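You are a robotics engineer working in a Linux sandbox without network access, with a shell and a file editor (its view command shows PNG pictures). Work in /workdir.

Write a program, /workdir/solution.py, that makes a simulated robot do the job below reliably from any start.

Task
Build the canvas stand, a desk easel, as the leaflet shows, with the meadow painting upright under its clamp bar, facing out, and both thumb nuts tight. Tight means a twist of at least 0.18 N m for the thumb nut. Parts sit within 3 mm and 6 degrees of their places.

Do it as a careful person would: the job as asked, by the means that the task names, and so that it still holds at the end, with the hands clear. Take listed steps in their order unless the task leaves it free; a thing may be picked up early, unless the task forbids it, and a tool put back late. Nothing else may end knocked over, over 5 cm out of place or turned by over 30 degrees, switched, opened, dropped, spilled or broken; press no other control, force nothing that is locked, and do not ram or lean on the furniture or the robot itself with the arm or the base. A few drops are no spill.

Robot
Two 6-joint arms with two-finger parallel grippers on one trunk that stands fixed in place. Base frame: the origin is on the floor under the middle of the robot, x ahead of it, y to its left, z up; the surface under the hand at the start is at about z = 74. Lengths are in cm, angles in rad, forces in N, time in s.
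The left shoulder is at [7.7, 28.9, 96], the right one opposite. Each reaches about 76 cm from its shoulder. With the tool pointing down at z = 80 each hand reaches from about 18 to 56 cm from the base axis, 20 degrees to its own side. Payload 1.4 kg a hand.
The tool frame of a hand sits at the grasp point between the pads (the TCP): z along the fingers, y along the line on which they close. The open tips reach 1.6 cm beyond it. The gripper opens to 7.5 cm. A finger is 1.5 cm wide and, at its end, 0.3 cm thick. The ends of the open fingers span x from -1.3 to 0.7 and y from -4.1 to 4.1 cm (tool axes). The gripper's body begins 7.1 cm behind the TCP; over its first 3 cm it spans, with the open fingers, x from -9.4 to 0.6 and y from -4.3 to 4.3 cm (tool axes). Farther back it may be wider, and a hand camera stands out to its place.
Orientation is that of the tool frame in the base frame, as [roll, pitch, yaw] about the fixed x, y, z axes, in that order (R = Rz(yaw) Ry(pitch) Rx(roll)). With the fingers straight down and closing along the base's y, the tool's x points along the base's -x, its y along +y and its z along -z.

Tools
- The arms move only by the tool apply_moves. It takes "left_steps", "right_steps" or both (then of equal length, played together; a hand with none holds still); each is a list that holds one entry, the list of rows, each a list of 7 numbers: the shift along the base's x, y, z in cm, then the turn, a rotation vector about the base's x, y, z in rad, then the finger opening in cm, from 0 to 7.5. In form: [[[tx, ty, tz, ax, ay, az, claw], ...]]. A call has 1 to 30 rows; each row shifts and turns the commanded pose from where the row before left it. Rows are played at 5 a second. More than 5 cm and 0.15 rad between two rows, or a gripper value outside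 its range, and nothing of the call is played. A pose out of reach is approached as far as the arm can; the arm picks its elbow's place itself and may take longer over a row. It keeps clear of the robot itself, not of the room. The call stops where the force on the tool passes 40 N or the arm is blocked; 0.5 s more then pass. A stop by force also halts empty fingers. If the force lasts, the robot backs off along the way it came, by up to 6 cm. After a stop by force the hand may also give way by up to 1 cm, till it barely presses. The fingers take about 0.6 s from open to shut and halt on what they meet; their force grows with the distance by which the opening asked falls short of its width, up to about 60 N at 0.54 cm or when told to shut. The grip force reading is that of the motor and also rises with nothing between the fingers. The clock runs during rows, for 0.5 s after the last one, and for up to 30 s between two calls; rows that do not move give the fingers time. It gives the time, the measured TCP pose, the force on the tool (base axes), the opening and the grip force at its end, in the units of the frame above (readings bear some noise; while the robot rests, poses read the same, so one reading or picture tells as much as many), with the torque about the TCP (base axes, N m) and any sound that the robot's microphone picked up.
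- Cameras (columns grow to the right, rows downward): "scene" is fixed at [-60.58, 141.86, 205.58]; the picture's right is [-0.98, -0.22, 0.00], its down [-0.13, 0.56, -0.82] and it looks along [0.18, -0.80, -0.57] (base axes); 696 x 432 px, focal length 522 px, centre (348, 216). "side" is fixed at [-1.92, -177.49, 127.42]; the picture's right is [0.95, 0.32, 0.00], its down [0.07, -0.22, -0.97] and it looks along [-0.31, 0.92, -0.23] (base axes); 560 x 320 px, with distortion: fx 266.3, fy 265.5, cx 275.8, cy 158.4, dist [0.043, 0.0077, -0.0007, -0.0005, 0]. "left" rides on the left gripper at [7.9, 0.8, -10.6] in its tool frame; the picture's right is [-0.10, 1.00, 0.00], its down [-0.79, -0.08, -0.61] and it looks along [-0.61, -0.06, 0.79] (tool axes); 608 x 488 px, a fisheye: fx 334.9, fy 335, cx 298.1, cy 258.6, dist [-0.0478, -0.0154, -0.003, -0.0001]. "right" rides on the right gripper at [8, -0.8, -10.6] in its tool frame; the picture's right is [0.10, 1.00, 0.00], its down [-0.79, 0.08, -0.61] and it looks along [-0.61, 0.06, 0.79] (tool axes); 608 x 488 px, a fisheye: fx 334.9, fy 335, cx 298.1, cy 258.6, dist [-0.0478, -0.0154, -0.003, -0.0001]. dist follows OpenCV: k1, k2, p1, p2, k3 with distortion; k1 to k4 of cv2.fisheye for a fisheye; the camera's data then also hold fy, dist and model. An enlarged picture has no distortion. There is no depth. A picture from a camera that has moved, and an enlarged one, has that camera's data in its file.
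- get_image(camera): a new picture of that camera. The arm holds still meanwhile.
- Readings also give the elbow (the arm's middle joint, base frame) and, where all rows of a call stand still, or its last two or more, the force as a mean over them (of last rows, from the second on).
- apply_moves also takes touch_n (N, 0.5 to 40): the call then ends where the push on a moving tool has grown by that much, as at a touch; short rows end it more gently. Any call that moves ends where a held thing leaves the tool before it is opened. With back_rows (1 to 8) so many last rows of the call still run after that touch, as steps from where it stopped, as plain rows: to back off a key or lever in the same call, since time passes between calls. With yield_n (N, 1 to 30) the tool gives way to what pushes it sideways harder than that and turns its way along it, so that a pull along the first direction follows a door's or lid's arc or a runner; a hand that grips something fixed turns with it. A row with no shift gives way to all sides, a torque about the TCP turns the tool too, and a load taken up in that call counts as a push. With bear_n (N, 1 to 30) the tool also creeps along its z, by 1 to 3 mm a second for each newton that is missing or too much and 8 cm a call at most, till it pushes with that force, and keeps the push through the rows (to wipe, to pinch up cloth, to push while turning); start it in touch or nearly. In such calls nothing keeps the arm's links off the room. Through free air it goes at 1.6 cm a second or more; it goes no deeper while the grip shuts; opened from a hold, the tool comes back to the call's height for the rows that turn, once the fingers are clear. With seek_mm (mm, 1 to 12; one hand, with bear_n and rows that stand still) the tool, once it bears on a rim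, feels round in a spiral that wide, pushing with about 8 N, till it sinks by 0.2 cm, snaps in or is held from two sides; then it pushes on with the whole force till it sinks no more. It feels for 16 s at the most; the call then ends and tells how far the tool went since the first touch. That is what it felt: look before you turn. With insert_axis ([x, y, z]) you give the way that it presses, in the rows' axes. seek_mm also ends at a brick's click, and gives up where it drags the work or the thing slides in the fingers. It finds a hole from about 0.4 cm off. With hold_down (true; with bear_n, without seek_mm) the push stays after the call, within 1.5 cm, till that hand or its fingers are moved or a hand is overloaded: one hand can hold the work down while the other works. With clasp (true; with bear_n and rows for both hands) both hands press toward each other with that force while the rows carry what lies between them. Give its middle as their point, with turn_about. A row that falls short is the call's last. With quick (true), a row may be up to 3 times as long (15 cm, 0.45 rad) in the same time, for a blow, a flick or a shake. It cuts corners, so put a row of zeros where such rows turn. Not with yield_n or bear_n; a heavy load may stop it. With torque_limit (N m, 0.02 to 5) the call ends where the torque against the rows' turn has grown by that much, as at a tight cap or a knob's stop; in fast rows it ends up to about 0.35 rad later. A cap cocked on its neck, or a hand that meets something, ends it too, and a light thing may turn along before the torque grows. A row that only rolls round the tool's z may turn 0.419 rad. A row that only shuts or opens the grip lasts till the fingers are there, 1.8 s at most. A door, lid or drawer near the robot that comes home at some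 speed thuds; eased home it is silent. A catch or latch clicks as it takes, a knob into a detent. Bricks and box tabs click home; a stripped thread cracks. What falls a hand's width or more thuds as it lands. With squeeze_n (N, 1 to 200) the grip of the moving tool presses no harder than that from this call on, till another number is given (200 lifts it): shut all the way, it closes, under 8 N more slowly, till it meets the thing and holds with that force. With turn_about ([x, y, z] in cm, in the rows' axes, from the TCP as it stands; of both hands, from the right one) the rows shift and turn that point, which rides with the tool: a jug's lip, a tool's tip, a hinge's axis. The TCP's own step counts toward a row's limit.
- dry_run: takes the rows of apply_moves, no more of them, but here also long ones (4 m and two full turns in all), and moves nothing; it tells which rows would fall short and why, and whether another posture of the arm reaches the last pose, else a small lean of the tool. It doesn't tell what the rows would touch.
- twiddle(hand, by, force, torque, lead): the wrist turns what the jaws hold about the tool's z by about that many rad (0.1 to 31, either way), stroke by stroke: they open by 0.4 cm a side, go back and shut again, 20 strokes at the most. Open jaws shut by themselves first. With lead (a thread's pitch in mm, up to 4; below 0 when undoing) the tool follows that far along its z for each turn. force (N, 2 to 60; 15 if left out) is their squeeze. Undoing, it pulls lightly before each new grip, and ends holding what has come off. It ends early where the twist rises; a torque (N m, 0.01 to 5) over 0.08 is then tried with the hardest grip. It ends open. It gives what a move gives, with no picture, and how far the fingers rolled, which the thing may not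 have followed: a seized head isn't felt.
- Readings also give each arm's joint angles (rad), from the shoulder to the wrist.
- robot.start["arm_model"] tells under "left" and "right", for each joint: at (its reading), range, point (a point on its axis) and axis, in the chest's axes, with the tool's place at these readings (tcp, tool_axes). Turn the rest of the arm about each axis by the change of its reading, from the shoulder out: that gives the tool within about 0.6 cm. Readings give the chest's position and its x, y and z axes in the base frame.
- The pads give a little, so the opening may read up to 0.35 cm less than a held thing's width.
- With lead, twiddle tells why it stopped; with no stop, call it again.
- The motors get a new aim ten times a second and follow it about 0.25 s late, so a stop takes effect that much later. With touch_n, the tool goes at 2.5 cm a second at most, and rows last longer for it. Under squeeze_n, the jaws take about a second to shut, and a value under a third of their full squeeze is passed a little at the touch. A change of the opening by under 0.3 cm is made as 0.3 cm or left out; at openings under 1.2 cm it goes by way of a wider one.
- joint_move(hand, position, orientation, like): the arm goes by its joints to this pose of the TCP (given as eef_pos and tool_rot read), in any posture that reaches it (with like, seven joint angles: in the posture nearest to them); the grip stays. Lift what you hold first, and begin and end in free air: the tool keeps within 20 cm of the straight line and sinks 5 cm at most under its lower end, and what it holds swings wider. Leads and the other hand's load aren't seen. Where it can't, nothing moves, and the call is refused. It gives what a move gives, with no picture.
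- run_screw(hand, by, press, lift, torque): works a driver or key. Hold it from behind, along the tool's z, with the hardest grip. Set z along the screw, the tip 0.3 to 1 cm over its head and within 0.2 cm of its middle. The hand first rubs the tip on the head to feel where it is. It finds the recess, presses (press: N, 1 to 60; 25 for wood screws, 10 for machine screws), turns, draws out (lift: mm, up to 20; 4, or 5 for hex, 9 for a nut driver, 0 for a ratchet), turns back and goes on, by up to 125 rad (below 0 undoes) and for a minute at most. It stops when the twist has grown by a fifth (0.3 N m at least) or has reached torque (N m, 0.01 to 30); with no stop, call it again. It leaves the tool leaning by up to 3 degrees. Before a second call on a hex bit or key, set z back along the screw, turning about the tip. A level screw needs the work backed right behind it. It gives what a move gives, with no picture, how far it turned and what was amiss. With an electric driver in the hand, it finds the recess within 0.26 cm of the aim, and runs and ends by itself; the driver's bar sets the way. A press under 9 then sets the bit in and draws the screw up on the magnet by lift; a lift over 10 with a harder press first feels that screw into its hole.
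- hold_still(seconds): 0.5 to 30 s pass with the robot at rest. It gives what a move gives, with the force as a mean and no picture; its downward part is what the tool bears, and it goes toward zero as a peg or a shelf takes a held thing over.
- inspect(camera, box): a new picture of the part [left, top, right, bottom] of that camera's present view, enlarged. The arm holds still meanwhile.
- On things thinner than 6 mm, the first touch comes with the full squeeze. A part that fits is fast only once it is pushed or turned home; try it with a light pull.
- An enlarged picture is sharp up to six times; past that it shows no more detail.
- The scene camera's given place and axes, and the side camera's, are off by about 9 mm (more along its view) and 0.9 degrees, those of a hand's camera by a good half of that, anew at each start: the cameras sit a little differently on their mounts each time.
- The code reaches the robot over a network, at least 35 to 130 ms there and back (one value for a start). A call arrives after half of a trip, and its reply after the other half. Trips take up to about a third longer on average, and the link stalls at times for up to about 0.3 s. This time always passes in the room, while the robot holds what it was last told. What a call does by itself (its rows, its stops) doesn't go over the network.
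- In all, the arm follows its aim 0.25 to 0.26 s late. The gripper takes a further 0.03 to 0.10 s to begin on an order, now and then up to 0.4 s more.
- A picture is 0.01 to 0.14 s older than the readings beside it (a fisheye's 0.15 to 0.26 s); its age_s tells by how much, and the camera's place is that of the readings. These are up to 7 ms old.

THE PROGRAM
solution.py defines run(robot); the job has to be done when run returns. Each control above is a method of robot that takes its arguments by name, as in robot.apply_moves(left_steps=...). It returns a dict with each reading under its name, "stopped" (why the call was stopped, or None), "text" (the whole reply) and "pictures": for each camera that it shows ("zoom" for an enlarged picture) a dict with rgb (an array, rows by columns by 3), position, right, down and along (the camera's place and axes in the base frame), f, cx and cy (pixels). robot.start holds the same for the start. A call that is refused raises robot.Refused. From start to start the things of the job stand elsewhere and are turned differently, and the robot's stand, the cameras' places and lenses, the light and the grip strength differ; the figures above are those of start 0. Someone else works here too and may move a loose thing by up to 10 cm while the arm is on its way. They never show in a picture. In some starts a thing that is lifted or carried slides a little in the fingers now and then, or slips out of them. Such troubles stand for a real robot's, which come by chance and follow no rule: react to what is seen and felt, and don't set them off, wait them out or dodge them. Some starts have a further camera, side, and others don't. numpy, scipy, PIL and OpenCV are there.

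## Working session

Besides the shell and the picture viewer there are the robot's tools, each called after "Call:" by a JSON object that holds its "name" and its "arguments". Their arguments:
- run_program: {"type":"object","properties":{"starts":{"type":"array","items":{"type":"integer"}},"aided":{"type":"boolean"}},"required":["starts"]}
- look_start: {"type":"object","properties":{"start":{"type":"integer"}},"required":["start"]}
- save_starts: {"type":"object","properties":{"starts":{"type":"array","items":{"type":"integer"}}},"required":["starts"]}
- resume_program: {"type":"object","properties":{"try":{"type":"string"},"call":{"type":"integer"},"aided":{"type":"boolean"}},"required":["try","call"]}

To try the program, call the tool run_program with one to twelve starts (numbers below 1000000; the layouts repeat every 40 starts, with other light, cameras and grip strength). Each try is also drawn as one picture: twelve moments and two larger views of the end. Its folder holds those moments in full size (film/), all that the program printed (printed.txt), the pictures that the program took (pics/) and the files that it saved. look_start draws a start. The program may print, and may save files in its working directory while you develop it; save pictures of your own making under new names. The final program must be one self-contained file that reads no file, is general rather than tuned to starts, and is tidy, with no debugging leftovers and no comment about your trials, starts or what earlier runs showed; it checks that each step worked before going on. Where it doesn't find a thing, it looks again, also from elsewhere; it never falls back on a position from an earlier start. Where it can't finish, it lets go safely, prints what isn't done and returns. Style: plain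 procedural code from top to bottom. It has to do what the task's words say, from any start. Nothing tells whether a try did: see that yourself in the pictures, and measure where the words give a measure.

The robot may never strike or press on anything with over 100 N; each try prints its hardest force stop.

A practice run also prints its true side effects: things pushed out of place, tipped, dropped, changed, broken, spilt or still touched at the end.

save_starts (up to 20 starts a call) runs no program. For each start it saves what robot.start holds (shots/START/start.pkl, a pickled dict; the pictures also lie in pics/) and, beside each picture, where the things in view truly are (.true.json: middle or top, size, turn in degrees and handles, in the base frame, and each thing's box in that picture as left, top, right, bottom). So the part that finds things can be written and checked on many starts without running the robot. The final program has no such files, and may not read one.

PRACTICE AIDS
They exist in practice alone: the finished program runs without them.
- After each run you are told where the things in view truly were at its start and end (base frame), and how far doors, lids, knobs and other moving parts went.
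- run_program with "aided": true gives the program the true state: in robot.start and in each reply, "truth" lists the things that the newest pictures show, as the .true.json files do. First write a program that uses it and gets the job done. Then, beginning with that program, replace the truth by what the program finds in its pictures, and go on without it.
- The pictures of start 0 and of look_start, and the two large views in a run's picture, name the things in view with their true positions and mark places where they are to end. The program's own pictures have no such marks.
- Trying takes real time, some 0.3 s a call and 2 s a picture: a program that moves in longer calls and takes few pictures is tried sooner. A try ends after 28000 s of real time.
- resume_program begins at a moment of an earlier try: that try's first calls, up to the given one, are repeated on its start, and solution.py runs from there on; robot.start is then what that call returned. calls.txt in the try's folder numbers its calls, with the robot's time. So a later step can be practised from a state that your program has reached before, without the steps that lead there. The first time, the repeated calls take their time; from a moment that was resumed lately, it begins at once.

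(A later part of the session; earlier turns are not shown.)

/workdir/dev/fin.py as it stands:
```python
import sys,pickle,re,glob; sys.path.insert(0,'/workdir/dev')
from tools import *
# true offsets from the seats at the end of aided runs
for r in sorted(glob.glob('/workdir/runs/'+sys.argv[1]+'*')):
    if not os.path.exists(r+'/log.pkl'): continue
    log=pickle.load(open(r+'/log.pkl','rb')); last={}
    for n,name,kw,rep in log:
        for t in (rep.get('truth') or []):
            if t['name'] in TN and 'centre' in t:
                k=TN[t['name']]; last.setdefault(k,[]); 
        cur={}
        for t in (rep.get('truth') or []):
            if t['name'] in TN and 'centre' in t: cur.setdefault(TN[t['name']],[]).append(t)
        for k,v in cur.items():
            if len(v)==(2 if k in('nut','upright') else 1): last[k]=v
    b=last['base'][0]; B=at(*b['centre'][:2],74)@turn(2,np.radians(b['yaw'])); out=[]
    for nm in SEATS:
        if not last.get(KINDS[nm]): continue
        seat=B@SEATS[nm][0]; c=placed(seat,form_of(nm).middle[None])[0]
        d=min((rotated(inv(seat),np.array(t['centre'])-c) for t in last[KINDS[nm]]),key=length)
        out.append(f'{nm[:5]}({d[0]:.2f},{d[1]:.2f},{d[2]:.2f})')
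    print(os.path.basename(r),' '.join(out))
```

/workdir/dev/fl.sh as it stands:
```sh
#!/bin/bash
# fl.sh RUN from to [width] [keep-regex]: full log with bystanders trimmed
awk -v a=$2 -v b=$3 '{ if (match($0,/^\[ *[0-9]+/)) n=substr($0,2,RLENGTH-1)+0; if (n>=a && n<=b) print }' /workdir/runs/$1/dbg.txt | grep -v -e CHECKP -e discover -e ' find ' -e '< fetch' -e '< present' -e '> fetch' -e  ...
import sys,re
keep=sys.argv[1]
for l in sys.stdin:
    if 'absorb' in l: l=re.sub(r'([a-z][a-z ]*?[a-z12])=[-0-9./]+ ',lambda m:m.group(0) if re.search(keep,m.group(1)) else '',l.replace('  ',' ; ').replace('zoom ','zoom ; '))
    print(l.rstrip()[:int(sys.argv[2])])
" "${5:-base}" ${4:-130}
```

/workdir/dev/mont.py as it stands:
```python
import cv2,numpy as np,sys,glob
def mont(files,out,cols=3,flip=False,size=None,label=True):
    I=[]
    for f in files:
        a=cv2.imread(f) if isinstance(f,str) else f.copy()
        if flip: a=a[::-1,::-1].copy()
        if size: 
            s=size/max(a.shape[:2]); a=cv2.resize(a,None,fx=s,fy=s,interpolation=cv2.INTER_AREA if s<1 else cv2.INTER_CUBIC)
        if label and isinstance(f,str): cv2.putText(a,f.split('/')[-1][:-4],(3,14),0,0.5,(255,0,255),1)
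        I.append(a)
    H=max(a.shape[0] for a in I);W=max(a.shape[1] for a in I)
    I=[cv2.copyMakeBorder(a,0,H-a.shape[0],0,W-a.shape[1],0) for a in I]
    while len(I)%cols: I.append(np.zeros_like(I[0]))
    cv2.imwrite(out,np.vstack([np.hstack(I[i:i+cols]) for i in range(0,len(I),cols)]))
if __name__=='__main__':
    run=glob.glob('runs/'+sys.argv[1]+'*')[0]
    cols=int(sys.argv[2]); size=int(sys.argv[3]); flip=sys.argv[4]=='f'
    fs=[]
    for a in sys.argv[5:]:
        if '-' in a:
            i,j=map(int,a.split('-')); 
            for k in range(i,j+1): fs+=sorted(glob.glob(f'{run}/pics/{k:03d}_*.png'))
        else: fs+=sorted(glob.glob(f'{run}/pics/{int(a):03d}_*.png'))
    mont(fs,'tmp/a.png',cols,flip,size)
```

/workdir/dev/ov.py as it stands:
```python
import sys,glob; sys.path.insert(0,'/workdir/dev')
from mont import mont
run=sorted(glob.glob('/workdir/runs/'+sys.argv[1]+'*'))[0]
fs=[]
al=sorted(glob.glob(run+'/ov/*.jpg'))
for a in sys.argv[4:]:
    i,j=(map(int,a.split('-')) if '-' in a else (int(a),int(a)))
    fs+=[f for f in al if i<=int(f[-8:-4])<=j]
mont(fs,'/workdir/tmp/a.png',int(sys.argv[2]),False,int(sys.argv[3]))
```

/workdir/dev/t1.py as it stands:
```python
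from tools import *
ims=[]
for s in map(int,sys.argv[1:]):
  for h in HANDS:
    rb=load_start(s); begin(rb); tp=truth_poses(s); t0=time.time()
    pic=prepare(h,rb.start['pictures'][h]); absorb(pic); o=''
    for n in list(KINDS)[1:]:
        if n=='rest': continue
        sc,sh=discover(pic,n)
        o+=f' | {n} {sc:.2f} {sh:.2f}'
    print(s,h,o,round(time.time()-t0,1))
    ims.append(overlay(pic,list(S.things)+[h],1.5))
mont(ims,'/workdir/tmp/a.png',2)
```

Call:
{"name": "run_program", "arguments": {"starts": [109,114,138,118,111,113,115,119,121,123], "aided": true}}

```text
start 109: the program ran to its end; ended at 1467 s after 859 calls; force stops 0; side effects: none; picture: runs/038_start109/film.png
truly, at the start (base frame, cm): easel base middle [56.1, 0.4, 77.2], turned -94.0 degrees; easel upright middle [53.8, 17.7, 74.6], turned -87.0 degrees; easel upright middle [50.4, 22.7, 74.6], turned -91.0 degrees; easel ledge middle [49.8, 31.6, 75.0], turned 161.0 degrees; back rail middle [43.2, -18.5, 74.9], turned -15.0 degrees; clamp bar middle [57.9, -31.1, 75.0], turned 109.0 degrees; head rail middle [45.8, -31.3, 74.6], turned -69.0 degrees; poppy meadow painting middle [73.9, -12.6, 81.3], turned -114.0 degrees; small brush cup middle [62.6, 43.0, 76.1], turned 57.0 degrees; thumb nut middle [38.6, 13.1, 74.7], turned 148.0 degrees; thumb nut middle [40.3, -9.3, 74.7], turned 160.0 degrees
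truly, at the end (base frame, cm): easel base middle [44.3, -10.7, 77.2], turned 97.0 degrees; easel upright middle [40.7, -17.1, 88.0], turned -83.0 degrees; easel upright middle [39.2, -5.3, 88.0], turned -83.0 degrees; easel ledge middle [42.7, -10.9, 81.5], turned 97.0 degrees; back rail middle [39.6, -11.3, 89.3], turned -83.0 degrees; clamp bar middle [39.7, -11.3, 94.9], turned 97.0 degrees; head rail middle [37.8, -11.5, 97.6], turned -83.0 degrees; poppy meadow painting middle [42.1, -11.1, 88.4], turned 97.0 degrees; small brush cup middle [49.2, -2.6, 78.3], turned -50.0 degrees; thumb nut middle [36.9, -5.6, 98.9], turned 70.0 degrees; thumb nut middle [38.3, -17.4, 98.9], turned 161.0 degrees
[647] The nut 1 is tightened to about 0.40 N m.
[815] The nut 2 is tightened to about 0.42 N m.
[859] The stand is built.
calls 859 clock 1466.8 real 2174

start 114: the program ran to its end; ended at 1546 s after 850 calls; force stops 0; side effects: none; picture: runs/038_start114/film.png
truly, at the start (base frame, cm): easel base middle [53.1, 2.7, 77.2], turned 173.0 degrees; easel upright middle [53.4, 15.3, 74.6], turned -90.0 degrees; easel upright middle [53.5, 22.0, 74.6], turned -90.0 degrees; easel ledge middle [51.5, 29.1, 75.0], turned -10.0 degrees; back rail middle [45.7, -15.6, 74.9], turned 8.0 degrees; clamp bar middle [40.0, -29.2, 75.0], turned -96.0 degrees; head rail middle [62.6, -40.6, 74.6], turned 114.0 degrees; poppy meadow painting middle [62.5, -18.4, 81.3], turned -102.0 degrees; small brush cup middle [59.7, 44.2, 76.1], turned -180.0 degrees; thumb nut middle [37.3, -7.0, 74.7], turned -73.0 degrees; thumb nut middle [33.6, -26.6, 74.7], turned 171.0 degrees
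truly, at the end (base frame, cm): easel base middle [45.2, 12.5, 77.2], turned 75.0 degrees; easel upright middle [42.4, 19.4, 88.0], turned -105.0 degrees; easel upright middle [39.4, 7.8, 88.0], turned -105.0 degrees; easel ledge middle [43.5, 12.9, 81.5], turned 76.0 degrees; back rail middle [40.6, 13.7, 89.3], turned 75.0 degrees; clamp bar middle [40.6, 13.7, 94.9], turned 75.0 degrees; head rail middle [38.8, 14.2, 97.6], turned -104.0 degrees; poppy meadow painting middle [42.9, 13.0, 88.3], turned 75.0 degrees; small brush cup middle [52.6, 18.3, 78.3], turned 60.0 degrees; thumb nut middle [37.1, 8.4, 98.9], turned -30.0 degrees; thumb nut middle [40.1, 19.9, 98.9], turned -114.0 degrees
[375] Setback: the painting is not where it was.
[683] The nut 1 is tightened to about 0.35 N m.
[804] The nut 2 is tightened to about 0.30 N m.
[850] The stand is built.
calls 850 clock 1545.8 real 2146

start 138: the program ran to its end; ended at 1600 s after 905 calls; force stops 0; side effects: none; picture: runs/038_start138/film.png
truly, at the start (base frame, cm): easel base middle [56.7, -10.2, 77.2], turned -172.0 degrees; easel upright middle [41.9, 6.8, 74.6], turned -77.0 degrees; easel upright middle [37.1, 15.6, 74.6], turned -100.0 degrees; easel ledge middle [40.8, 23.6, 75.0], turned 2.0 degrees; back rail middle [34.9, -17.7, 74.9], turned -172.0 degrees; clamp bar middle [39.6, -28.3, 75.0], turned 177.0 degrees; head rail middle [40.4, -46.7, 74.6], turned 146.0 degrees; poppy meadow painting middle [60.4, -33.4, 81.3], turned -63.0 degrees; small brush cup middle [30.4, 31.3, 76.1], turned -100.0 degrees; thumb nut middle [30.1, -7.4, 74.7], turned -146.0 degrees; thumb nut middle [28.3, -25.7, 74.7], turned 167.0 degrees; canvas rest middle [60.4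, -33.4, 75.4], turned -63.0 degrees
truly, at the end (base frame, cm): easel base middle [47.7, 28.4, 77.2], turned 84.0 degrees; easel upright middle [42.6, 23.0, 88.0], turned -96.0 degrees; easel upright middle [43.9, 34.8, 88.0], turned 84.0 degrees; easel ledge middle [46.0, 28.6, 81.5], turned 84.0 degrees; back rail middle [42.9, 28.9, 89.3], turned 84.0 degrees; clamp bar middle [43.0, 28.9, 94.9], turned 84.0 degrees; head rail middle [41.1, 29.1, 97.6], turned 84.0 degrees; poppy meadow painting middle [45.4, 28.7, 88.4], turned 84.0 degrees; small brush cup middle [54.2, 35.3, 78.3], turned 86.0 degrees; thumb nut middle [41.5, 35.0, 98.9], turned 141.0 degrees
[762] The nut 1 is tightened to about 0.34 N m.
[863] The nut 2 is tightened to about 0.37 N m.
[905] The stand is built.
calls 905 clock 1599.5 real 2330

start 118: the program ran to its end; ended at 1569 s after 882 calls; force stops 0; side effects: none; picture: runs/038_start118/film.png
truly, at the start (base frame, cm): easel base middle [41.9, -12.2, 77.2], turned 172.0 degrees; easel upright middle [43.4, 6.1, 74.6], turned -94.0 degrees; easel upright middle [36.2, 11.7, 74.6], turned -92.0 degrees; easel ledge middle [41.3, 19.2, 75.0], turned -9.0 degrees; back rail middle [37.8, -26.2, 74.9], turned -3.0 degrees; clamp bar middle [39.0, -32.9, 75.0], turned -1.0 degrees; head rail middle [36.6, -51.9, 74.6], turned 8.0 degrees; poppy meadow painting middle [57.5, -37.5, 81.3], turned -54.0 degrees; small brush cup middle [45.2, 28.3, 76.1], turned 165.0 degrees; thumb nut middle [24.7, -11.4, 74.7], turned -51.0 degrees; thumb nut middle [27.0, 1.4, 74.7], turned -19.0 degrees; canvas rest middle [57.5, -37.5, 75.4], turned -54.0 degrees
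truly, at the end (base frame, cm): easel base middle [45.6, -9.6, 77.2], turned 111.0 degrees; easel upright middle [43.6, -16.8, 88.0], turned -69.0 degrees; easel upright middle [39.3, -5.6, 88.0], turned -69.0 degrees; easel ledge middle [44.0, -10.2, 81.5], turned 111.0 degrees; back rail middle [41.1, -11.3, 89.3], turned -69.0 degrees; clamp bar middle [41.2, -11.3, 94.9], turned 111.0 degrees; head rail middle [39.4, -12.0, 97.6], turned -69.0 degrees; poppy meadow painting middle [43.4, -10.5, 88.4], turned 111.0 degrees; small brush cup middle [48.2, -0.5, 78.3], turned 66.0 degrees; thumb nut middle [37.1, -6.5, 98.9], turned -175.0 degrees; thumb nut middle [41.4, -17.6, 98.9], turned -60.0 degrees
[557] The nut 1 is tightened to about 0.36 N m.
[745] The nut 2 is tightened to about 0.36 N m.
[793] Setback: the cup is not on its place.
[882] The stand is built.
calls 882 clock 1568.5 real 2315

start 111: the program ran to its end; ended at 1517 s after 837 calls; force stops 0; side effects: none; picture: runs/038_start111/film.png
truly, at the start (base frame, cm): easel base middle [53.8, 5.9, 77.2], turned -74.0 degrees; easel upright middle [49.7, 22.0, 74.6], turned -92.0 degrees; easel upright middle [40.5, 27.3, 74.6], turned -87.0 degrees; easel ledge middle [45.1, 48.3, 75.0], turned -178.0 degrees; back rail middle [36.9, -11.6, 74.9], turned 177.0 degrees; clamp bar middle [37.6, -19.3, 75.0], turned 1.0 degrees; head rail middle [40.2, -31.1, 74.6], turned 159.0 degrees; poppy meadow painting middle [59.6, -20.9, 81.3], turned -95.0 degrees; small brush cup middle [53.8, 35.7, 76.1], turned -149.0 degrees; thumb nut middle [37.2, 33.3, 74.7], turned 89.0 degrees; thumb nut middle [32.1, 20.3, 74.7], turned 88.0 degrees; canvas rest middle [59.6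, -20.9, 75.4], turned -95.0 degrees
truly, at the end (base frame, cm): easel base middle [41.7, 9.4, 77.2], turned 66.0 degrees; easel upright middle [35.2, 5.7, 88.0], turned -114.0 degrees; easel upright middle [40.0, 16.7, 88.0], turned -114.0 degrees; easel ledge middle [40.1, 10.1, 81.5], turned 66.0 degrees; back rail middle [37.3, 11.4, 89.3], turned -114.0 degrees; clamp bar middle [37.4, 11.3, 94.9], turned 66.0 degrees; head rail middle [35.6, 12.2, 97.6], turned -114.0 degrees; poppy meadow painting middle [39.6, 10.4, 88.4], turned 66.0 degrees; small brush cup middle [49.9, 14.1, 78.3], turned 149.0 degrees; thumb nut middle [33.0, 6.7, 98.9], turned 52.0 degrees; thumb nut middle [37.8, 17.6, 98.9], turned 122.0 degrees
[490] Setback: the head rail left the fingers.
[655] The nut 1 is tightened to about 0.38 N m.
[683] Setback: the nut 2 left the fingers.
[792] The nut 2 is tightened to about 0.41 N m.
[837] The stand is built.
calls 837 clock 1516.7 real 2131

start 113: the program ran to its end; ended at 1293 s after 755 calls; force stops 0; side effects: none; picture: runs/038_start113/film.png
truly, at the start (base frame, cm): easel base middle [50.2, -14.9, 77.2], turned 84.0 degrees; easel upright middle [41.5, 0.8, 74.6], turned -96.0 degrees; easel upright middle [43.5, 7.3, 74.6], turned -89.0 degrees; easel ledge middle [44.7, 14.1, 75.0], turned -8.0 degrees; back rail middle [29.5, -16.7, 74.9], turned -93.0 degrees; clamp bar middle [33.3, -40.7, 75.0], turned -11.0 degrees; head rail middle [47.6, -59.7, 74.6], turned -47.0 degrees; poppy meadow painting middle [55.6, -41.4, 81.3], turned -114.0 degrees; small brush cup middle [41.2, 30.5, 76.1], turned 47.0 degrees; thumb nut middle [25.9, 6.4, 74.7], turned 132.0 degrees; thumb nut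 middle [36.4, -5.2, 74.7], turned 3.0 degrees; canvas rest middle [55.6, -41.4, 75.4], turned -114.0 degrees
truly, at the end (base frame, cm): easel base middle [45.4, -18.1, 77.2], turned 113.0 degrees; easel upright middle [43.7, -25.4, 88.0], turned 114.0 degrees; easel upright middle [38.9, -14.4, 88.0], turned -67.0 degrees; easel ledge middle [43.9, -18.8, 81.5], turned 113.0 degrees; back rail middle [41.0, -20.0, 89.3], turned -67.0 degrees; clamp bar middle [41.1, -20.0, 94.9], turned 113.0 degrees; head rail middle [39.3, -20.7, 97.6], turned -67.0 degrees; poppy meadow painting middle [43.3, -19.0, 88.4], turned 113.0 degrees; small brush cup middle [47.7, -9.0, 78.3], turned 17.0 degrees; thumb nut middle [41.6, -26.3, 98.9], turned 14.0 degrees; thumb nut middle [36.8, -15.4, 98.9], turned -88.0 degrees; canvas rest middle [55.7, -41.4, 75.4], turned -115.0 degrees
[461] Setback: the head rail is not where it was.
[611] The nut 1 is tightened to about 0.34 N m.
[714] The nut 2 is tightened to about 0.33 N m.
[755] The stand is built.
calls 755 clock 1293.3 real 1968

start 115: the program ran to its end; ended at 1144 s after 625 calls; force stops 0; side effects: none; picture: runs/038_start115/film.png
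truly, at the start (base frame, cm): easel base middle [49.7, 5.1, 77.2], turned -93.0 degrees; easel upright middle [48.5, 21.9, 74.6], turned -90.0 degrees; easel upright middle [46.2, 25.8, 74.6], turned -92.0 degrees; easel ledge middle [41.0, 38.9, 75.0], turned 27.0 degrees; back rail middle [32.3, 8.3, 74.9], turned 108.0 degrees; clamp bar middle [47.7, -41.8, 75.0], turned -67.0 degrees; head rail middle [38.9, -12.3, 74.6], turned -13.0 degrees; poppy meadow painting middle [54.8, -21.0, 81.3], turned -106.0 degrees; small brush cup middle [37.8, 52.8, 76.1], turned -123.0 degrees; thumb nut middle [31.6, -4.5, 74.7], turned 110.0 degrees; thumb nut middle [72.0, -6.1, 74.7], turned -106.0 degrees; canvas rest middle [54.8, -21.0, 75.4], turned -106.0 degrees
truly, at the end (base frame, cm): easel base middle [38.4, -20.2, 77.2], turned 83.0 degrees; easel upright middle [33.2, -25.7, 88.0], turned -97.0 degrees; easel upright middle [34.7, -13.8, 88.0], turned -97.0 degrees; easel ledge middle [36.7, -20.1, 81.5], turned 83.0 degrees; back rail middle [33.6, -19.7, 89.3], turned 83.0 degrees; clamp bar middle [33.7, -19.8, 94.9], turned 83.0 degrees; head rail middle [31.8, -19.5, 97.6], turned 83.0 degrees; poppy meadow painting middle [36.2, -20.0, 88.4], turned 83.0 degrees; small brush cup middle [37.8, 52.8, 76.1], turned -123.0 degrees; thumb nut middle [30.9, -25.4, 98.9], turned -1.0 degrees
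[106] Setback: the fingers did not close on the nut 2.
[226] Setback: the ledge left the fingers.
[623] The nut 1 is tightened to about 0.34 N m.
[623] Setback: the nut 2 is out of reach.
[623] Setback: the nut 2 is out of reach.
[623] Setback: the nut 2 is out of reach.
[623] Setback: the nut 2 is out of reach.
[623] Setback: the nut 2 is out of reach.
[623] Setback: the nut 2 is out of reach.
[623] Setback: the nut 2 is out of reach.
[623] Giving up: there were too many setbacks.
[625] Not done: nut 2, cup.
calls 625 clock 1143.9 real 1621

start 119: the program ran to its end; ended at 1525 s after 806 calls; force stops 0; side effects: none; picture: runs/038_start119/film.png
truly, at the start (base frame, cm): easel base middle [63.9, 3.1, 77.2], turned -88.0 degrees; easel upright middle [49.5, 23.0, 74.6], turned -88.0 degrees; easel upright middle [46.7, 30.2, 74.6], turned -104.0 degrees; easel ledge middle [49.1, 49.4, 75.0], turned -79.0 degrees; back rail middle [43.3, 6.4, 74.9], turned 170.0 degrees; clamp bar middle [43.6, -14.5, 75.0], turned -23.0 degrees; head rail middle [45.1, -29.8, 74.6], turned -158.0 degrees; poppy meadow painting middle [61.0, -24.3, 81.3], turned -107.0 degrees; small brush cup middle [47.6, 16.0, 76.1], turned 17.0 degrees; thumb nut middle [35.0, -22.8, 74.7], turned 88.0 degrees; thumb nut middle [32.4, -5.6, 74.7], turned -131.0 degrees; canvas rest middle [61.0, -24.3, 75.4], turned -107.0 degrees
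truly, at the end (base frame, cm): easel base middle [44.8, -10.3, 77.2], turned 99.0 degrees; easel upright middle [41.3, -16.9, 88.0], turned -81.0 degrees; easel upright middle [39.5, -5.1, 88.0], turned -81.0 degrees; easel ledge middle [43.1, -10.6, 81.5], turned 99.0 degrees; back rail middle [40.1, -11.0, 89.3], turned 99.0 degrees; clamp bar middle [40.2, -11.0, 94.9], turned 99.0 degrees; head rail middle [38.3, -11.3, 97.6], turned -81.0 degrees; poppy meadow painting middle [42.5, -10.5, 88.4], turned 99.0 degrees; small brush cup middle [49.3, -2.0, 78.3], turned -104.0 degrees; thumb nut middle [37.2, -5.5, 98.9], turned -100.0 degrees; thumb nut middle [39.0, -17.2, 98.9], turned -112.0 degrees
[36] Setback: the clamp bar is not where it was.
[151] Setback: the upright 1 is not on its place.
[590] The nut 1 is tightened to about 0.37 N m.
[750] The nut 2 is tightened to about 0.35 N m.
[806] The stand is built.
calls 806 clock 1525.3 real 2195

start 121: the program ran to its end; ended at 2109 s after 1142 calls; force stops 0; side effects: none; picture: runs/038_start121/film.png
truly, at the start (base frame, cm): easel base middle [47.0, -7.3, 77.2], turned -97.0 degrees; easel upright middle [49.0, 10.0, 74.6], turned -100.0 degrees; easel upright middle [44.8, 18.1, 74.6], turned -82.0 degrees; easel ledge middle [21.9, 25.5, 75.0], turned 89.0 degrees; back rail middle [26.4, -19.9, 74.9], turned -22.0 degrees; clamp bar middle [32.0, -29.0, 75.0], turned 0.0 degrees; head rail middle [32.3, -41.3, 74.6], turned 152.0 degrees; poppy meadow painting middle [53.0, -33.2, 81.3], turned -80.0 degrees; small brush cup middle [51.4, 34.1, 76.1], turned -89.0 degrees; thumb nut middle [28.6, 23.5, 74.7], turned -38.0 degrees; thumb nut middle [33.3,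 -1.6, 74.7], turned 122.0 degrees; canvas rest middle [53.0, -33.2, 75.4], turned -80.0 degrees
truly, at the end (base frame, cm): easel base middle [42.4, -10.3, 77.2], turned 113.0 degrees; easel upright middle [40.7, -17.6, 88.0], turned 113.0 degrees; easel upright middle [35.9, -6.6, 88.0], turned -67.0 degrees; easel ledge middle [40.8, -11.0, 81.5], turned 113.0 degrees; back rail middle [38.0, -12.2, 89.3], turned -67.0 degrees; clamp bar middle [38.1, -12.2, 94.9], turned 113.0 degrees; head rail middle [36.3, -13.0, 97.6], turned 113.0 degrees; poppy meadow painting middle [40.2, -11.2, 88.4], turned 113.0 degrees; small brush cup middle [44.7, -1.2, 78.3], turned 19.0 degrees; thumb nut middle [33.8, -7.6, 98.9], turned 51.0 degrees; thumb nut middle [38.5, -18.5, 98.9], turned 173.0 degrees; canvas rest middle [53.0, -33.2, 75.4], turned -80.0 degrees
[343] Setback: the upright 2 does not go onto its place.
[551] Setback: no free way was found for the right hand.
[893] The nut 1 is tightened to about 0.35 N m.
[1015] The nut 2 is tightened to about 0.35 N m.
[1027] Setback: the cup left the fingers.
[1046] Setback: the cup is not where it was.
[1142] The stand is built.
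calls 1142 clock 2109.2 real 3099

start 123: the program ran to its end; ended at 1464 s after 817 calls; force stops 0; side effects: none; picture: runs/038_start123/film.png
truly, at the start (base frame, cm): easel base middle [46.3, -13.8, 77.2], turned -89.0 degrees; easel upright middle [42.6, 1.7, 74.6], turned -89.0 degrees; easel upright middle [37.3, 8.5, 74.6], turned -95.0 degrees; easel ledge middle [31.9, 28.8, 75.0], turned 92.0 degrees; back rail middle [41.8, -29.5, 74.9], turned -178.0 degrees; clamp bar middle [46.1, -38.8, 75.0], turned -12.0 degrees; head rail middle [37.4, -51.1, 74.6], turned -36.0 degrees; poppy meadow painting middle [63.0, -33.4, 81.3], turned -121.0 degrees; small brush cup middle [48.3, 20.8, 76.1], turned 24.0 degrees; thumb nut middle [27.5, -24.2, 74.7], turned -127.0 degrees; thumb nut middle [33.6, -7.3, 74.7], turned 155.0 degrees; canvas rest middle [63.0, -33.4, 75.4], turned -121.0 degrees
truly, at the end (base frame, cm): easel base middle [38.5, -20.7, 77.2], turned 103.0 degrees; easel upright middle [32.7, -15.9, 88.0], turned -77.0 degrees; easel upright middle [35.5, -27.5, 88.0], turned 103.0 degrees; easel ledge middle [36.8, -21.1, 81.5], turned 103.0 degrees; back rail middle [33.8, -21.8, 89.3], turned 103.0 degrees; clamp bar middle [33.9, -21.8, 94.9], turned 103.0 degrees; head rail middle [32.0, -22.3, 97.6], turned -77.0 degrees; poppy meadow painting middle [36.2, -21.2, 88.4], turned 103.0 degrees; small brush cup middle [42.3, -12.0, 78.4], turned -98.0 degrees; thumb nut middle [33.2, -28.1, 98.9], turned 103.0 degrees; thumb nut middle [30.5, -16.5, 98.9], turned -26.0 degrees
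[679] The nut 1 is tightened to about 0.36 N m.
[776] The nut 2 is tightened to about 0.32 N m.
[817] The stand is built.
calls 817 clock 1463.7 real 2180
```

```bash
cd /workdir; du -sh .; python3 dev/fin.py 038 | cut -c1-220; grep -n "nut 2" runs/038_start115/dbg.txt | grep -v absorb | head -40 | cut -c1-200; bash dev/fl.sh 038_start115 60 135 170 'nut' | head -90
```

```text
7.7G	.
038_start109 uprig(0.09,0.27,0.13) uprig(-0.02,0.32,0.14) ledge(-0.00,0.00,0.05) back (-0.02,0.06,0.02) paint(-0.13,0.27,0.09) clamp(-0.03,0.01,-0.02) head (-0.00,0.12,0.12) nut 1(0.08,0.07,0.14) nut 2(-0.04,0.02,0.13) c
038_start111 uprig(-0.02,0.35,0.15) uprig(-0.02,0.44,0.16) ledge(-0.01,0.14,0.07) back (0.04,0.15,0.04) paint(0.06,0.36,0.11) clamp(-0.01,0.07,-0.00) head (0.08,0.28,0.15) nut 1(-0.01,0.15,0.15) nut 2(-0.10,0.20,0.16) cu
038_start113 uprig(-0.06,0.34,0.14) uprig(-0.05,0.46,0.16) ledge(-0.06,0.04,0.06) back (-0.03,0.11,0.03) paint(-0.01,0.32,0.10) clamp(-0.07,0.07,-0.00) head (-0.01,0.20,0.14) nut 1(-0.06,0.00,0.12) nut 2(-0.15,0.16,0.16)
038_start114 uprig(-0.04,0.31,0.14) uprig(-0.06,0.41,0.16) ledge(-0.05,0.13,0.07) back (-0.03,0.08,0.03) paint(-0.11,0.40,0.02) clamp(-0.03,0.12,0.01) head (-0.01,0.19,0.13) nut 1(-0.06,0.06,0.13) nut 2(-0.17,0.14,0.15) 
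038_start115 uprig(-0.09,0.41,0.16) uprig(-0.10,0.37,0.15) ledge(-0.11,0.09,0.07) back (-0.09,0.15,0.04) paint(-0.07,0.24,0.09) clamp(-0.18,0.08,-0.00) head (-0.11,0.21,0.14) nut 1(-0.08,0.11,0.14) nut 2(-12.08,0.11,0.14
038_start118 uprig(-0.01,0.37,0.15) uprig(-0.01,0.37,0.15) ledge(0.01,0.10,0.07) back (0.03,0.13,0.04) paint(-0.05,0.41,0.12) clamp(-0.01,0.09,-0.00) head (-0.02,0.22,0.14) nut 1(0.04,0.09,0.14) nut 2(-0.06,0.12,0.15) cu
038_start119 uprig(0.03,0.41,0.16) uprig(-0.03,0.34,0.14) ledge(-0.03,0.12,0.07) back (0.04,0.07,0.03) paint(0.16,0.34,0.11) clamp(0.03,0.02,-0.01) head (0.03,0.15,0.12) nut 1(0.09,0.11,0.14) nut 2(-0.07,0.06,0.13) cup(-
038_start121 uprig(-0.06,0.34,0.14) uprig(-0.05,0.46,0.16) ledge(-0.02,0.14,0.07) back (-0.03,0.11,0.03) paint(0.03,0.41,0.12) clamp(-0.07,0.07,-0.00) head (-0.10,0.24,0.14) nut 1(-0.02,0.09,0.14) nut 2(-0.15,0.16,0.16) 
038_start123 uprig(0.05,0.37,0.15) uprig(-0.02,0.49,0.17) ledge(-0.01,0.14,0.07) back (-0.01,0.15,0.04) paint(0.03,0.38,0.12) clamp(-0.04,0.10,0.00) head (-0.10,0.26,0.15) nut 1(-0.02,0.13,0.15) nut 2(-0.11,0.15,0.15) cu
038_start138 uprig(0.10,0.43,0.16) uprig(-0.03,0.37,0.15) ledge(0.02,0.10,0.07) back (-0.00,0.15,0.04) paint(0.06,0.35,0.11) clamp(0.01,0.09,0.00) head (0.01,0.21,0.14) nut 1(0.05,0.12,0.15) nut 2(-0.08,0.15,0.15) cup(0.
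15:[   5    8.5]   discover nut 2 True [0. 0. 1.] nut 2:(1.4,1.1,-0.0)
47:[  32   78.5] CHECKPOINT place_base  base:(1.4,0.3,0.0) clamp bar:(1.2,0.0,-0.0) upright 1:(1.3,0.4,-0.0) upright 2:(1.3,0.4,-0.0) back rail:(1.3,0.4,-0.0) head rail:(1.2,0.2,-0.0) nut 1:(1.2,0.3,-
67:[  32   78.5] > find nut 2
68:[  32   78.5] < find nut 2  0.0s
77:[  35   83.2] CHECKPOINT clear_site  base:(1.3,0.3,0.0) clamp bar:(1.3,0.0,-0.0) upright 1:(1.2,0.4,-0.0) upright 2:(1.2,0.4,-0.0) back rail:(1.2,0.4,-0.0) head rail:(1.2,0.2,-0.0) nut 1:(1.1,0.3,-
95:[  35   83.2] > find nut 2
96:[  35   83.2] < find nut 2  0.0s
99:[  35   83.2] CHECKPOINT take right head rail base:(1.3,0.3,0.0) clamp bar:(1.3,0.0,-0.0) upright 1:(1.2,0.4,-0.0) upright 2:(1.2,0.4,-0.0) back rail:(1.2,0.4,-0.0) head rail:(1.2,0.2,-0.0) nut 1:(
110:[  44  107.8] CHECKPOINT put_down head rail base:(1.3,0.3,0.0) clamp bar:(1.3,0.0,-0.0) upright 1:(1.2,0.4,-0.0) upright 2:(1.2,0.4,-0.0) back rail:(1.2,0.4,-0.0) head rail:(1.1,0.2,0.0) nut 1:(1.
138:[  53  122.6] > find nut 2
139:[  53  122.6] < find nut 2  0.0s
148:[  53  122.6] CHECKPOINT take left base base:(1.3,0.3,0.0) clamp bar:(1.3,0.0,-0.0) upright 1:(1.2,0.4,-0.0) upright 2:(1.2,0.4,-0.0) back rail:(1.2,0.4,-0.0) head rail:(1.2,0.1,-0.0) nut 1:(1.1,0
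161:[  64  137.8] CHECKPOINT put_down base leaflet:(-0.6,0.7,-0.2) base:(1.3,0.4,0.1) clamp bar:(1.3,0.0,-0.0) upright 1:(1.1,0.4,-0.0) upright 2:(1.2,0.4,-0.0) back rail:(1.2,0.4,-0.0) head rail:(1.2
175:[  73  154.7] CHECKPOINT take right base 6 base:(1.3,0.4,0.0) clamp bar:(1.3,0.0,-0.0) upright 1:(1.1,0.4,-0.0) upright 2:(1.2,0.4,-0.0) back rail:(1.2,0.4,-0.0) head rail:(1.2,0.1,-0.0) nut 1:(1.
187:[  83  175.5] CHECKPOINT put_down base base:(1.2,0.1,0.1) clamp bar:(1.3,0.0,-0.0) upright 1:(1.2,0.4,-0.0) upright 2:(1.2,0.4,-0.0) back rail:(1.2,0.3,-0.0) head rail:(1.2,0.1,-0.0) nut 1:(1.1,0.
200:[  92  192.1] CHECKPOINT clear_site  base:(1.2,0.1,0.0) clamp bar:(1.3,0.0,-0.0) upright 1:(1.2,0.3,-0.0) upright 2:(1.2,0.4,-0.0) back rail:(1.2,0.3,-0.0) head rail:(1.2,0.0,-0.0) nut 1:(1.1,0.2,
218:[  92  192.1] > find nut 2
219:[  92  192.1] < find nut 2  0.0s
222:[  92  192.1] CHECKPOINT take right nut 2 base:(1.2,0.1,0.0) clamp bar:(1.3,0.0,-0.0) upright 1:(1.2,0.3,-0.0) upright 2:(1.2,0.4,-0.0) back rail:(1.2,0.3,-0.0) head rail:(1.2,0.0,-0.0) nut 1:(1.1
223:[  92  192.1] > take right nut 2
233:[ 106  222.6] < take right nut 2 TROUBLE the fingers did not close on the nut 2
234:[ 106  222.6] < clear_site  TROUBLE the fingers did not close on the nut 2
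235:[ 106  222.6] PRINT Setback: the fingers did not close on the nut 2.
236:[ 106  222.6] CHECKPOINT clear_site  leaflet:(-0.6,0.6,-0.2) base:(1.2,0.1,0.0) clamp bar:(1.3,0.0,-0.0) upright 1:(1.2,0.3,-0.0) upright 2:(1.2,0.4,-0.0) back rail:(1.2,0.3,-0.0) head rail:(1.2,0
254:[ 106  222.6] > find nut 2
255:[ 106  222.6] < find nut 2  0.0s
261:[ 106  222.6] CHECKPOINT mount upright 1 leaflet:(-0.6,0.6,-0.2) base:(1.2,0.1,0.0) clamp bar:(1.3,0.0,-0.0) upright 1:(1.2,0.3,-0.0) upright 2:(1.2,0.4,-0.0) back rail:(1.2,0.3,-0.0) head rail:(1
263:[ 106  222.6] CHECKPOINT present upright 1 leaflet:(-0.6,0.6,-0.2) base:(1.2,0.1,0.0) clamp bar:(1.3,0.0,-0.0) upright 1:(1.2,0.3,-0.0) upright 2:(1.2,0.4,-0.0) back rail:(1.2,0.3,-0.0) head rail:
270:[ 106  222.6] CHECKPOINT take left upright 1 leaflet:(-0.6,0.6,-0.2) base:(1.2,0.1,0.0) clamp bar:(1.3,0.0,-0.0) upright 1:(1.2,0.3,-0.0) upright 2:(1.2,0.4,-0.0) back rail:(1.2,0.3,-0.0) head rai
283:[ 116  236.4] CHECKPOINT hand_over upright 1 leaflet:(-0.6,0.6,-0.2) base:(1.2,0.1,0.0) clamp bar:(1.3,0.0,-0.0) upright 1:(1.1,0.4,0.1) upright 2:(1.2,0.4,-0.0) back rail:(1.2,0.3,-0.0) head rail
333:[ 159  307.6] CHECKPOINT mount upright 2 base:(1.2,0.0,0.1) clamp bar:(1.2,-0.0,-0.0) upright 1:(1.3,0.0,-0.1) upright 2:(1.2,0.3,-0.0) back rail:(1.3,0.3,-0.0) head rail:(1.2,0.0,-0.0) nut 1:(1.2
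335:[ 159  307.6] CHECKPOINT present upright 2 base:(1.2,0.0,0.1) clamp bar:(1.2,-0.0,-0.0) upright 1:(1.3,0.0,-0.1) upright 2:(1.2,0.3,-0.0) back rail:(1.3,0.3,-0.0) head rail:(1.2,0.0,-0.0) nut 1:(1
342:[ 159  307.6] CHECKPOINT take left upright 2 base:(1.2,0.0,0.1) clamp bar:(1.2,-0.0,-0.0) upright 1:(1.3,0.0,-0.1) upright 2:(1.2,0.3,-0.0) back rail:(1.3,0.3,-0.0) head rail:(1.2,0.0,-0.0) nut 1:
355:[ 169  323.0] CHECKPOINT hand_over upright 2 leaflet:(-0.6,0.6,-0.2) base:(1.2,0.1,0.1) clamp bar:(1.2,0.0,-0.0) upright 1:(1.3,0.0,-0.1) upright 2:(1.1,0.4,0.1) back rail:(1.3,0.3,-0.0) head rail
407:[ 214  392.6] CHECKPOINT mount ledge base:(1.1,0.2,0.1) clamp bar:(1.3,0.0,-0.0) upright 1:(1.2,0.2,-0.0) upright 2:(1.2,0.2,-0.1) back rail:(1.3,0.3,-0.0) head rail:(0.6,1.3,-0.0) nut 1:(1.2,0.2,
409:[ 214  392.6] CHECKPOINT present ledge base:(1.1,0.2,0.1) clamp bar:(1.3,0.0,-0.0) upright 1:(1.2,0.2,-0.0) upright 2:(1.2,0.2,-0.1) back rail:(1.3,0.3,-0.0) head rail:(0.6,1.3,-0.0) nut 1:(1.2,0.
416:[ 214  392.6] CHECKPOINT take left ledge base:(1.1,0.2,0.1) clamp bar:(1.3,0.0,-0.0) upright 1:(1.2,0.2,-0.0) upright 2:(1.2,0.2,-0.1) back rail:(1.3,0.3,-0.0) head rail:(0.6,1.3,-0.0) nut 1:(1.2,
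432:[ 227  413.5] CHECKPOINT mount ledge leaflet:(-0.6,0.7,-0.2) base:(1.2,0.2,0.1) clamp bar:(1.3,0.1,-0.0) upright 1:(1.2,0.2,-0.0) upright 2:(1.3,0.2,-0.1) back rail:(1.2,0.4,-0.0) head rail:(0.6,1
434:[ 227  413.5] CHECKPOINT present ledge leaflet:(-0.6,0.7,-0.2) base:(1.2,0.2,0.1) clamp bar:(1.3,0.1,-0.0) upright 1:(1.2,0.2,-0.0) upright 2:(1.3,0.2,-0.1) back rail:(1.2,0.4,-0.0) head rail:(0.6
457:[ 236  433.9] CHECKPOINT take left ledge leaflet:(-0.6,0.7,-0.2) base:(1.2,0.2,0.1) clamp bar:(1.3,0.1,-0.0) upright 1:(1.2,0.2,-0.0) upright 2:(1.3,0.2,-0.1) back rail:(1.2,0.4,-0.0) head rail:(0
[ ; 60 ; 134.0] absorb left ; 1.0s
[  61  135.4]   glide left calls 1 err [-0.08  0.05  0.01] [-0.08  0.45  0.01] F [0.7, -1.6, 2.3]
[  62  136.4]   claw left 0.00 -> 3.59 53.1
[  63  137.8]   glide left calls 1 err [-0.69  0.11 -1.18] [ 0.19  1.94 -0.23] F [3.5, -3.6, -7.3]
[ ; 64 ; 137.8] absorb left ; 0.8s
[  64  137.8] < take left base  16.9s
[  64  137.8] > put_down base
[ ; 66 ; 145.5] absorb left ; 1.8s
[  68  150.0]   glide left calls 2 err [ 0.07 -0.13 -0.01] [-0.21  0.1   0.3 ] F [0.9, -0.8, -5.0]
[ ; 69 ; 150.0] absorb left ; 0.2s
[  70  151.4]   glide left calls 1 err [ 0.05 -0.07  0.27] [-0.29 -0.22  0.18] F [1.9, -1.3, 0.5]
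[  70  151.4] > let_go base table
[  71  152.4]   claw left 4.89 -> 4.89 0.2
[  72  154.7]   glide left calls 1 err [ 0.39 -0.58  0.23] [-0.97 -1.06  1.32] F [2.4, -3.3, 0.1]
[ ; 73 ; 154.7] absorb left ; 0.5s
[  73  154.7] < let_go base table  4.1s
[  73  154.7] < put_down base  24.5s
[  73  154.7] > take right base 6
[  74  156.5]   claw right 5.40 -> 5.38 0.0
[ ; 77 ; 168.3] absorb right ; nut 1=0.75/0.21 0.2s
[  78  170.1]   glide right calls 1 err [-0.03  0.06  0.01] [ 0.23 -0.09 -0.01] F [-2.1, -0.6, 1.3]
[ ; 79 ; 170.1] absorb right ; nut 1=0.30/0.22 1.0s
[  80  171.7]   glide right calls 1 err [0.   0.03 0.09] [-0.24 -0.15 -0.32] F [-1.6, -0.5, 1.0]
[  81  173.1]   claw right 0.00 -> 3.59 52.9
[  82  175.5]   glide right calls 1 err [ 0.22 -0.19 -0.41] [ 0.45  0.41 -0.73] F [1.3, 0.4, -7.3]
[ ; 83 ; 175.5] absorb right ; 2.3s
[  83  175.5] < take right base 6  19.3s
[  83  175.5] > put_down base
[ ; 85 ; 181.5] absorb right ; nut 1=0.86/0.31 nut 2=0.00/0.47 4.0s
[  87  187.0]   glide right calls 2 err [ 0.08 -0.04  0.08] [ 0.06 -0.22  0.25] F [0.1, 0.6, -4.6]
[ ; 88 ; 187.0] absorb right ; nut 1=0.67/0.09 nut 2=0.00/0.13 0.6s
[  89  188.8]   glide right calls 1 err [0.08 0.06 0.15] [-0.   -0.16  0.09] F [-1.6, -1.5, -0.6]
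[  89  188.8] > let_go base table
[  90  189.8]   claw right 4.89 -> 4.89 0.0
[  91  192.1]   glide right calls 1 err [ 0.2   0.03 -0.06] [-0.28 -0.44  0.07] F [1.2, 0.7, -1.7]
[ ; 92 ; 192.1] absorb right ; nut 1=0.86/0.12 1.6s
[  92  192.1] < let_go base table  4.8s
[  92  192.1] < put_down base  24.4s
[  92  192.1] < place_base   167.4s
[  92  192.1] > clear_site
[  92  192.1] > take right nut 2
[  93  198.5]   claw right 4.40 -> 4.37 0.1
[ ; 95 ; 203.7] absorb right ; nut 2=0.85/0.22 1.1s
[  98  210.7]   glide right calls 3 err [-0.01  0.2  -0.05] [-0.48  0.02 -0.24] F [2.4, 1.0, -1.4]
[ ; 99 ; 210.7] absorb right ; nut 2=0.57/0.39 0.3s
[ 102  214.7]   glide right calls 3 err [0.34 0.22 0.65] [-0.12 -0.73  0.31] F [-6.7, -3.1, 1.8]
[ 103  216.8]   claw right 0.00 -> 0.0 0.1
[ 104  218.0]   claw right 4.40 -> 4.42 0.0
[ 105  222.6]   glide right calls 1 err [ 0.06 -0.08 -0.16] [-0.39  0.37 -0.34] F [6.3, 2.7, -1.2]
[ 106 ; 222.6] absorb right ; nut 2=0.78/3.25 1.0s
[ 106  222.6] < take right nut 2 TROUBLE the fingers did not close on the nut 2
[ 106  222.6] < clear_site  TROUBLE the fingers did not close on the nut 2
[ 106  222.6] PRINT Setback: the fingers did not close on the nut 2.
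[ 106  222.6] > clear_site
[ 106  222.6] < clear_site   1.5s
[ 106  222.6] > mount upright 1
[ 106  222.6] > take left upright 1
[ 107  225.5]   claw left 3.80 -> 3.77 0.1
[ 109 ; 229.3] absorb left ; nut 2=0.31/0.15 0.5s
[ 111  232.3]   glide left calls 2 err [-0.09  0.01 -0.06] [-0.01  0.02 -0.24] F [1.2, -0.2, 0.0]
[ 112 ; 232.3] absorb left ; nut 2=0.61/0.23 1.1s
[ 113  234.1]   glide left calls 1 err [-0.09  0.07  0.1 ] [-0.02  0.11 -0.3 ] F [-2.5, 0.7, 0.5]
[ 114  235.0]   claw left 0.00 -> 1.9 52.8
[ 115  236.4]   glide left calls 1 err [-0.01  0.1  -0.2 ] [-0.07 -0.02 -0.08] F [-0.2, -0.4, -2.2]
[ 116 ; 236.4] absorb left ; nut 2=0.70/0.32 0.5s
[ 116  236.4] < take left upright 1  15.4s
[ 116  236.4] > hand_over upright 1
[ 119 ; 249.0] absorb left ; 0.6s
[ 120  250.7]   claw right 3.00 -> 3.04 0.1
[ 122 ; 255.4] absorb right ; nut 2=0.78/0.62 1.3s
[ 124  258.4]   glide right calls 2 err [ 0.1  -0.01  0.07] [-0.25 -0.08  0.17] F [-1.6, -0.5, -1.0]
[ 125 ; 258.4] absorb right ; 0.3s
[ 126  259.9]   glide right calls 1 err [-0.11 -0.07 -0.08] [-0.1  -0.12  0.01] F [1.0, -0.3, 1.2]
[ 127  261.1]   claw right 0.00 -> 1.12 53.1
[ 128  262.3]   claw left 3.70 -> 3.69 0.2
[ 129  264.7]   glide left calls 1 err [0.09 0.   0.47] [-0.87 -0.31  0.44] F [1.1, -0.7, 0.0]
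[ 130 ; 264.7] absorb right ; 0.1s
[ 130  264.7] < hand_over upright 1  40.6s
[ 133 ; 274.6] absorb right ; nut 1=0.85/0.18 0.9s
[ 133  274.6] > post_watcher upright 1 3.6
[ 134  276.6]   claw left 7.50 -> 7.49 0.1
[ 135  282.5] < post_watcher upright 1 3.6  9.7s
```

```bash
cd /workdir; for r in 109 111 113 114 119 123 138; do rm -rf runs/038_start$r/st runs/038_start$r/ov; done; rm -rf runs/037*/pics; cat tmp/t1.py; python3 tmp/t1.py 038_start115 'thumb nut' 90 130 | cut -c1-200 | head -30; ls runs/038_start115/ck_* | tr '\n' ' '; python3 dev/ov.py 038_start115 2 600 95 99 106 122
```

```text
import sys,pickle; sys.path.insert(0,'/workdir/dev')
from tools import *
# t1.py RUN name from to : true offset of a part from its seat at each picture
r,nm,a,b=sys.argv[1],sys.argv[2],int(sys.argv[3]),int(sys.argv[4])
log=pickle.load(open(run_dir(r)+'/log.pkl','rb')); B=None
for n,name,kw,rep in log:
    tr=rep.get('truth') or []
    for t in tr:
        if TN.get(t['name'])=='base' and 'centre' in t: B=at(*t['centre'][:2],74)@turn(2,np.radians(t['yaw'])); bt=t
    if a<=n<=b and name in('get_image','inspect'):
        c=[t for t in tr if TN.get(t['name'])==KINDS[nm] and 'centre' in t]
        if c:
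            seat=B@SEATS[nm][0]; m=placed(seat,form_of(nm).middle[None])[0]
            t=min(c,key=lambda t:length(np.array(t['centre'])-m))
            print(n,kw.get('camera'),rotated(inv(seat),np.array(t['centre'])-m).round(2),t['size'],t['yaw'],'base',bt['centre'],bt['yaw'])
runs/038_start115/ck_0.pkl runs/038_start115/ck_106.pkl runs/038_start115/ck_116.pkl runs/038_start115/ck_159.pkl runs/038_start115/ck_169.pkl runs/038_start115/ck_214.pkl runs/038_start115/ck_227.pkl runs/038_start115/ck_236.pkl runs/038_start115/ck_246.pkl runs/038_start115/ck_302.pkl runs/038_start115/ck_32.pkl runs/038_start115/ck_35.pkl runs/038_start115/ck_355.pkl runs/038_start115/ck_365.pkl runs/038_start115/ck_379.pkl runs/038_start115/ck_433.pkl runs/038_start115/ck_44.pkl runs/038_start115/ck_476.pkl runs/038_start115/ck_522.pkl runs/038_start115/ck_53.pkl runs/038_start115/ck_560.pkl runs/038_start115/ck_623.pkl runs/038_start115/ck_625.pkl runs/038_start115/ck_64.pkl runs/038_start115/ck_73.pkl runs/038_start115/ck_83.pkl runs/038_start115/ck_92.pkl Traceback (most recent call last):
  File "/workdir/tmp/t1.py", line 11, in <module>
    c=[t for t in tr if TN.get(t['name'])==KINDS[nm] and 'centre' in t]
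                                           ~~~~~^^^^
KeyError: 'thumb nut'
```

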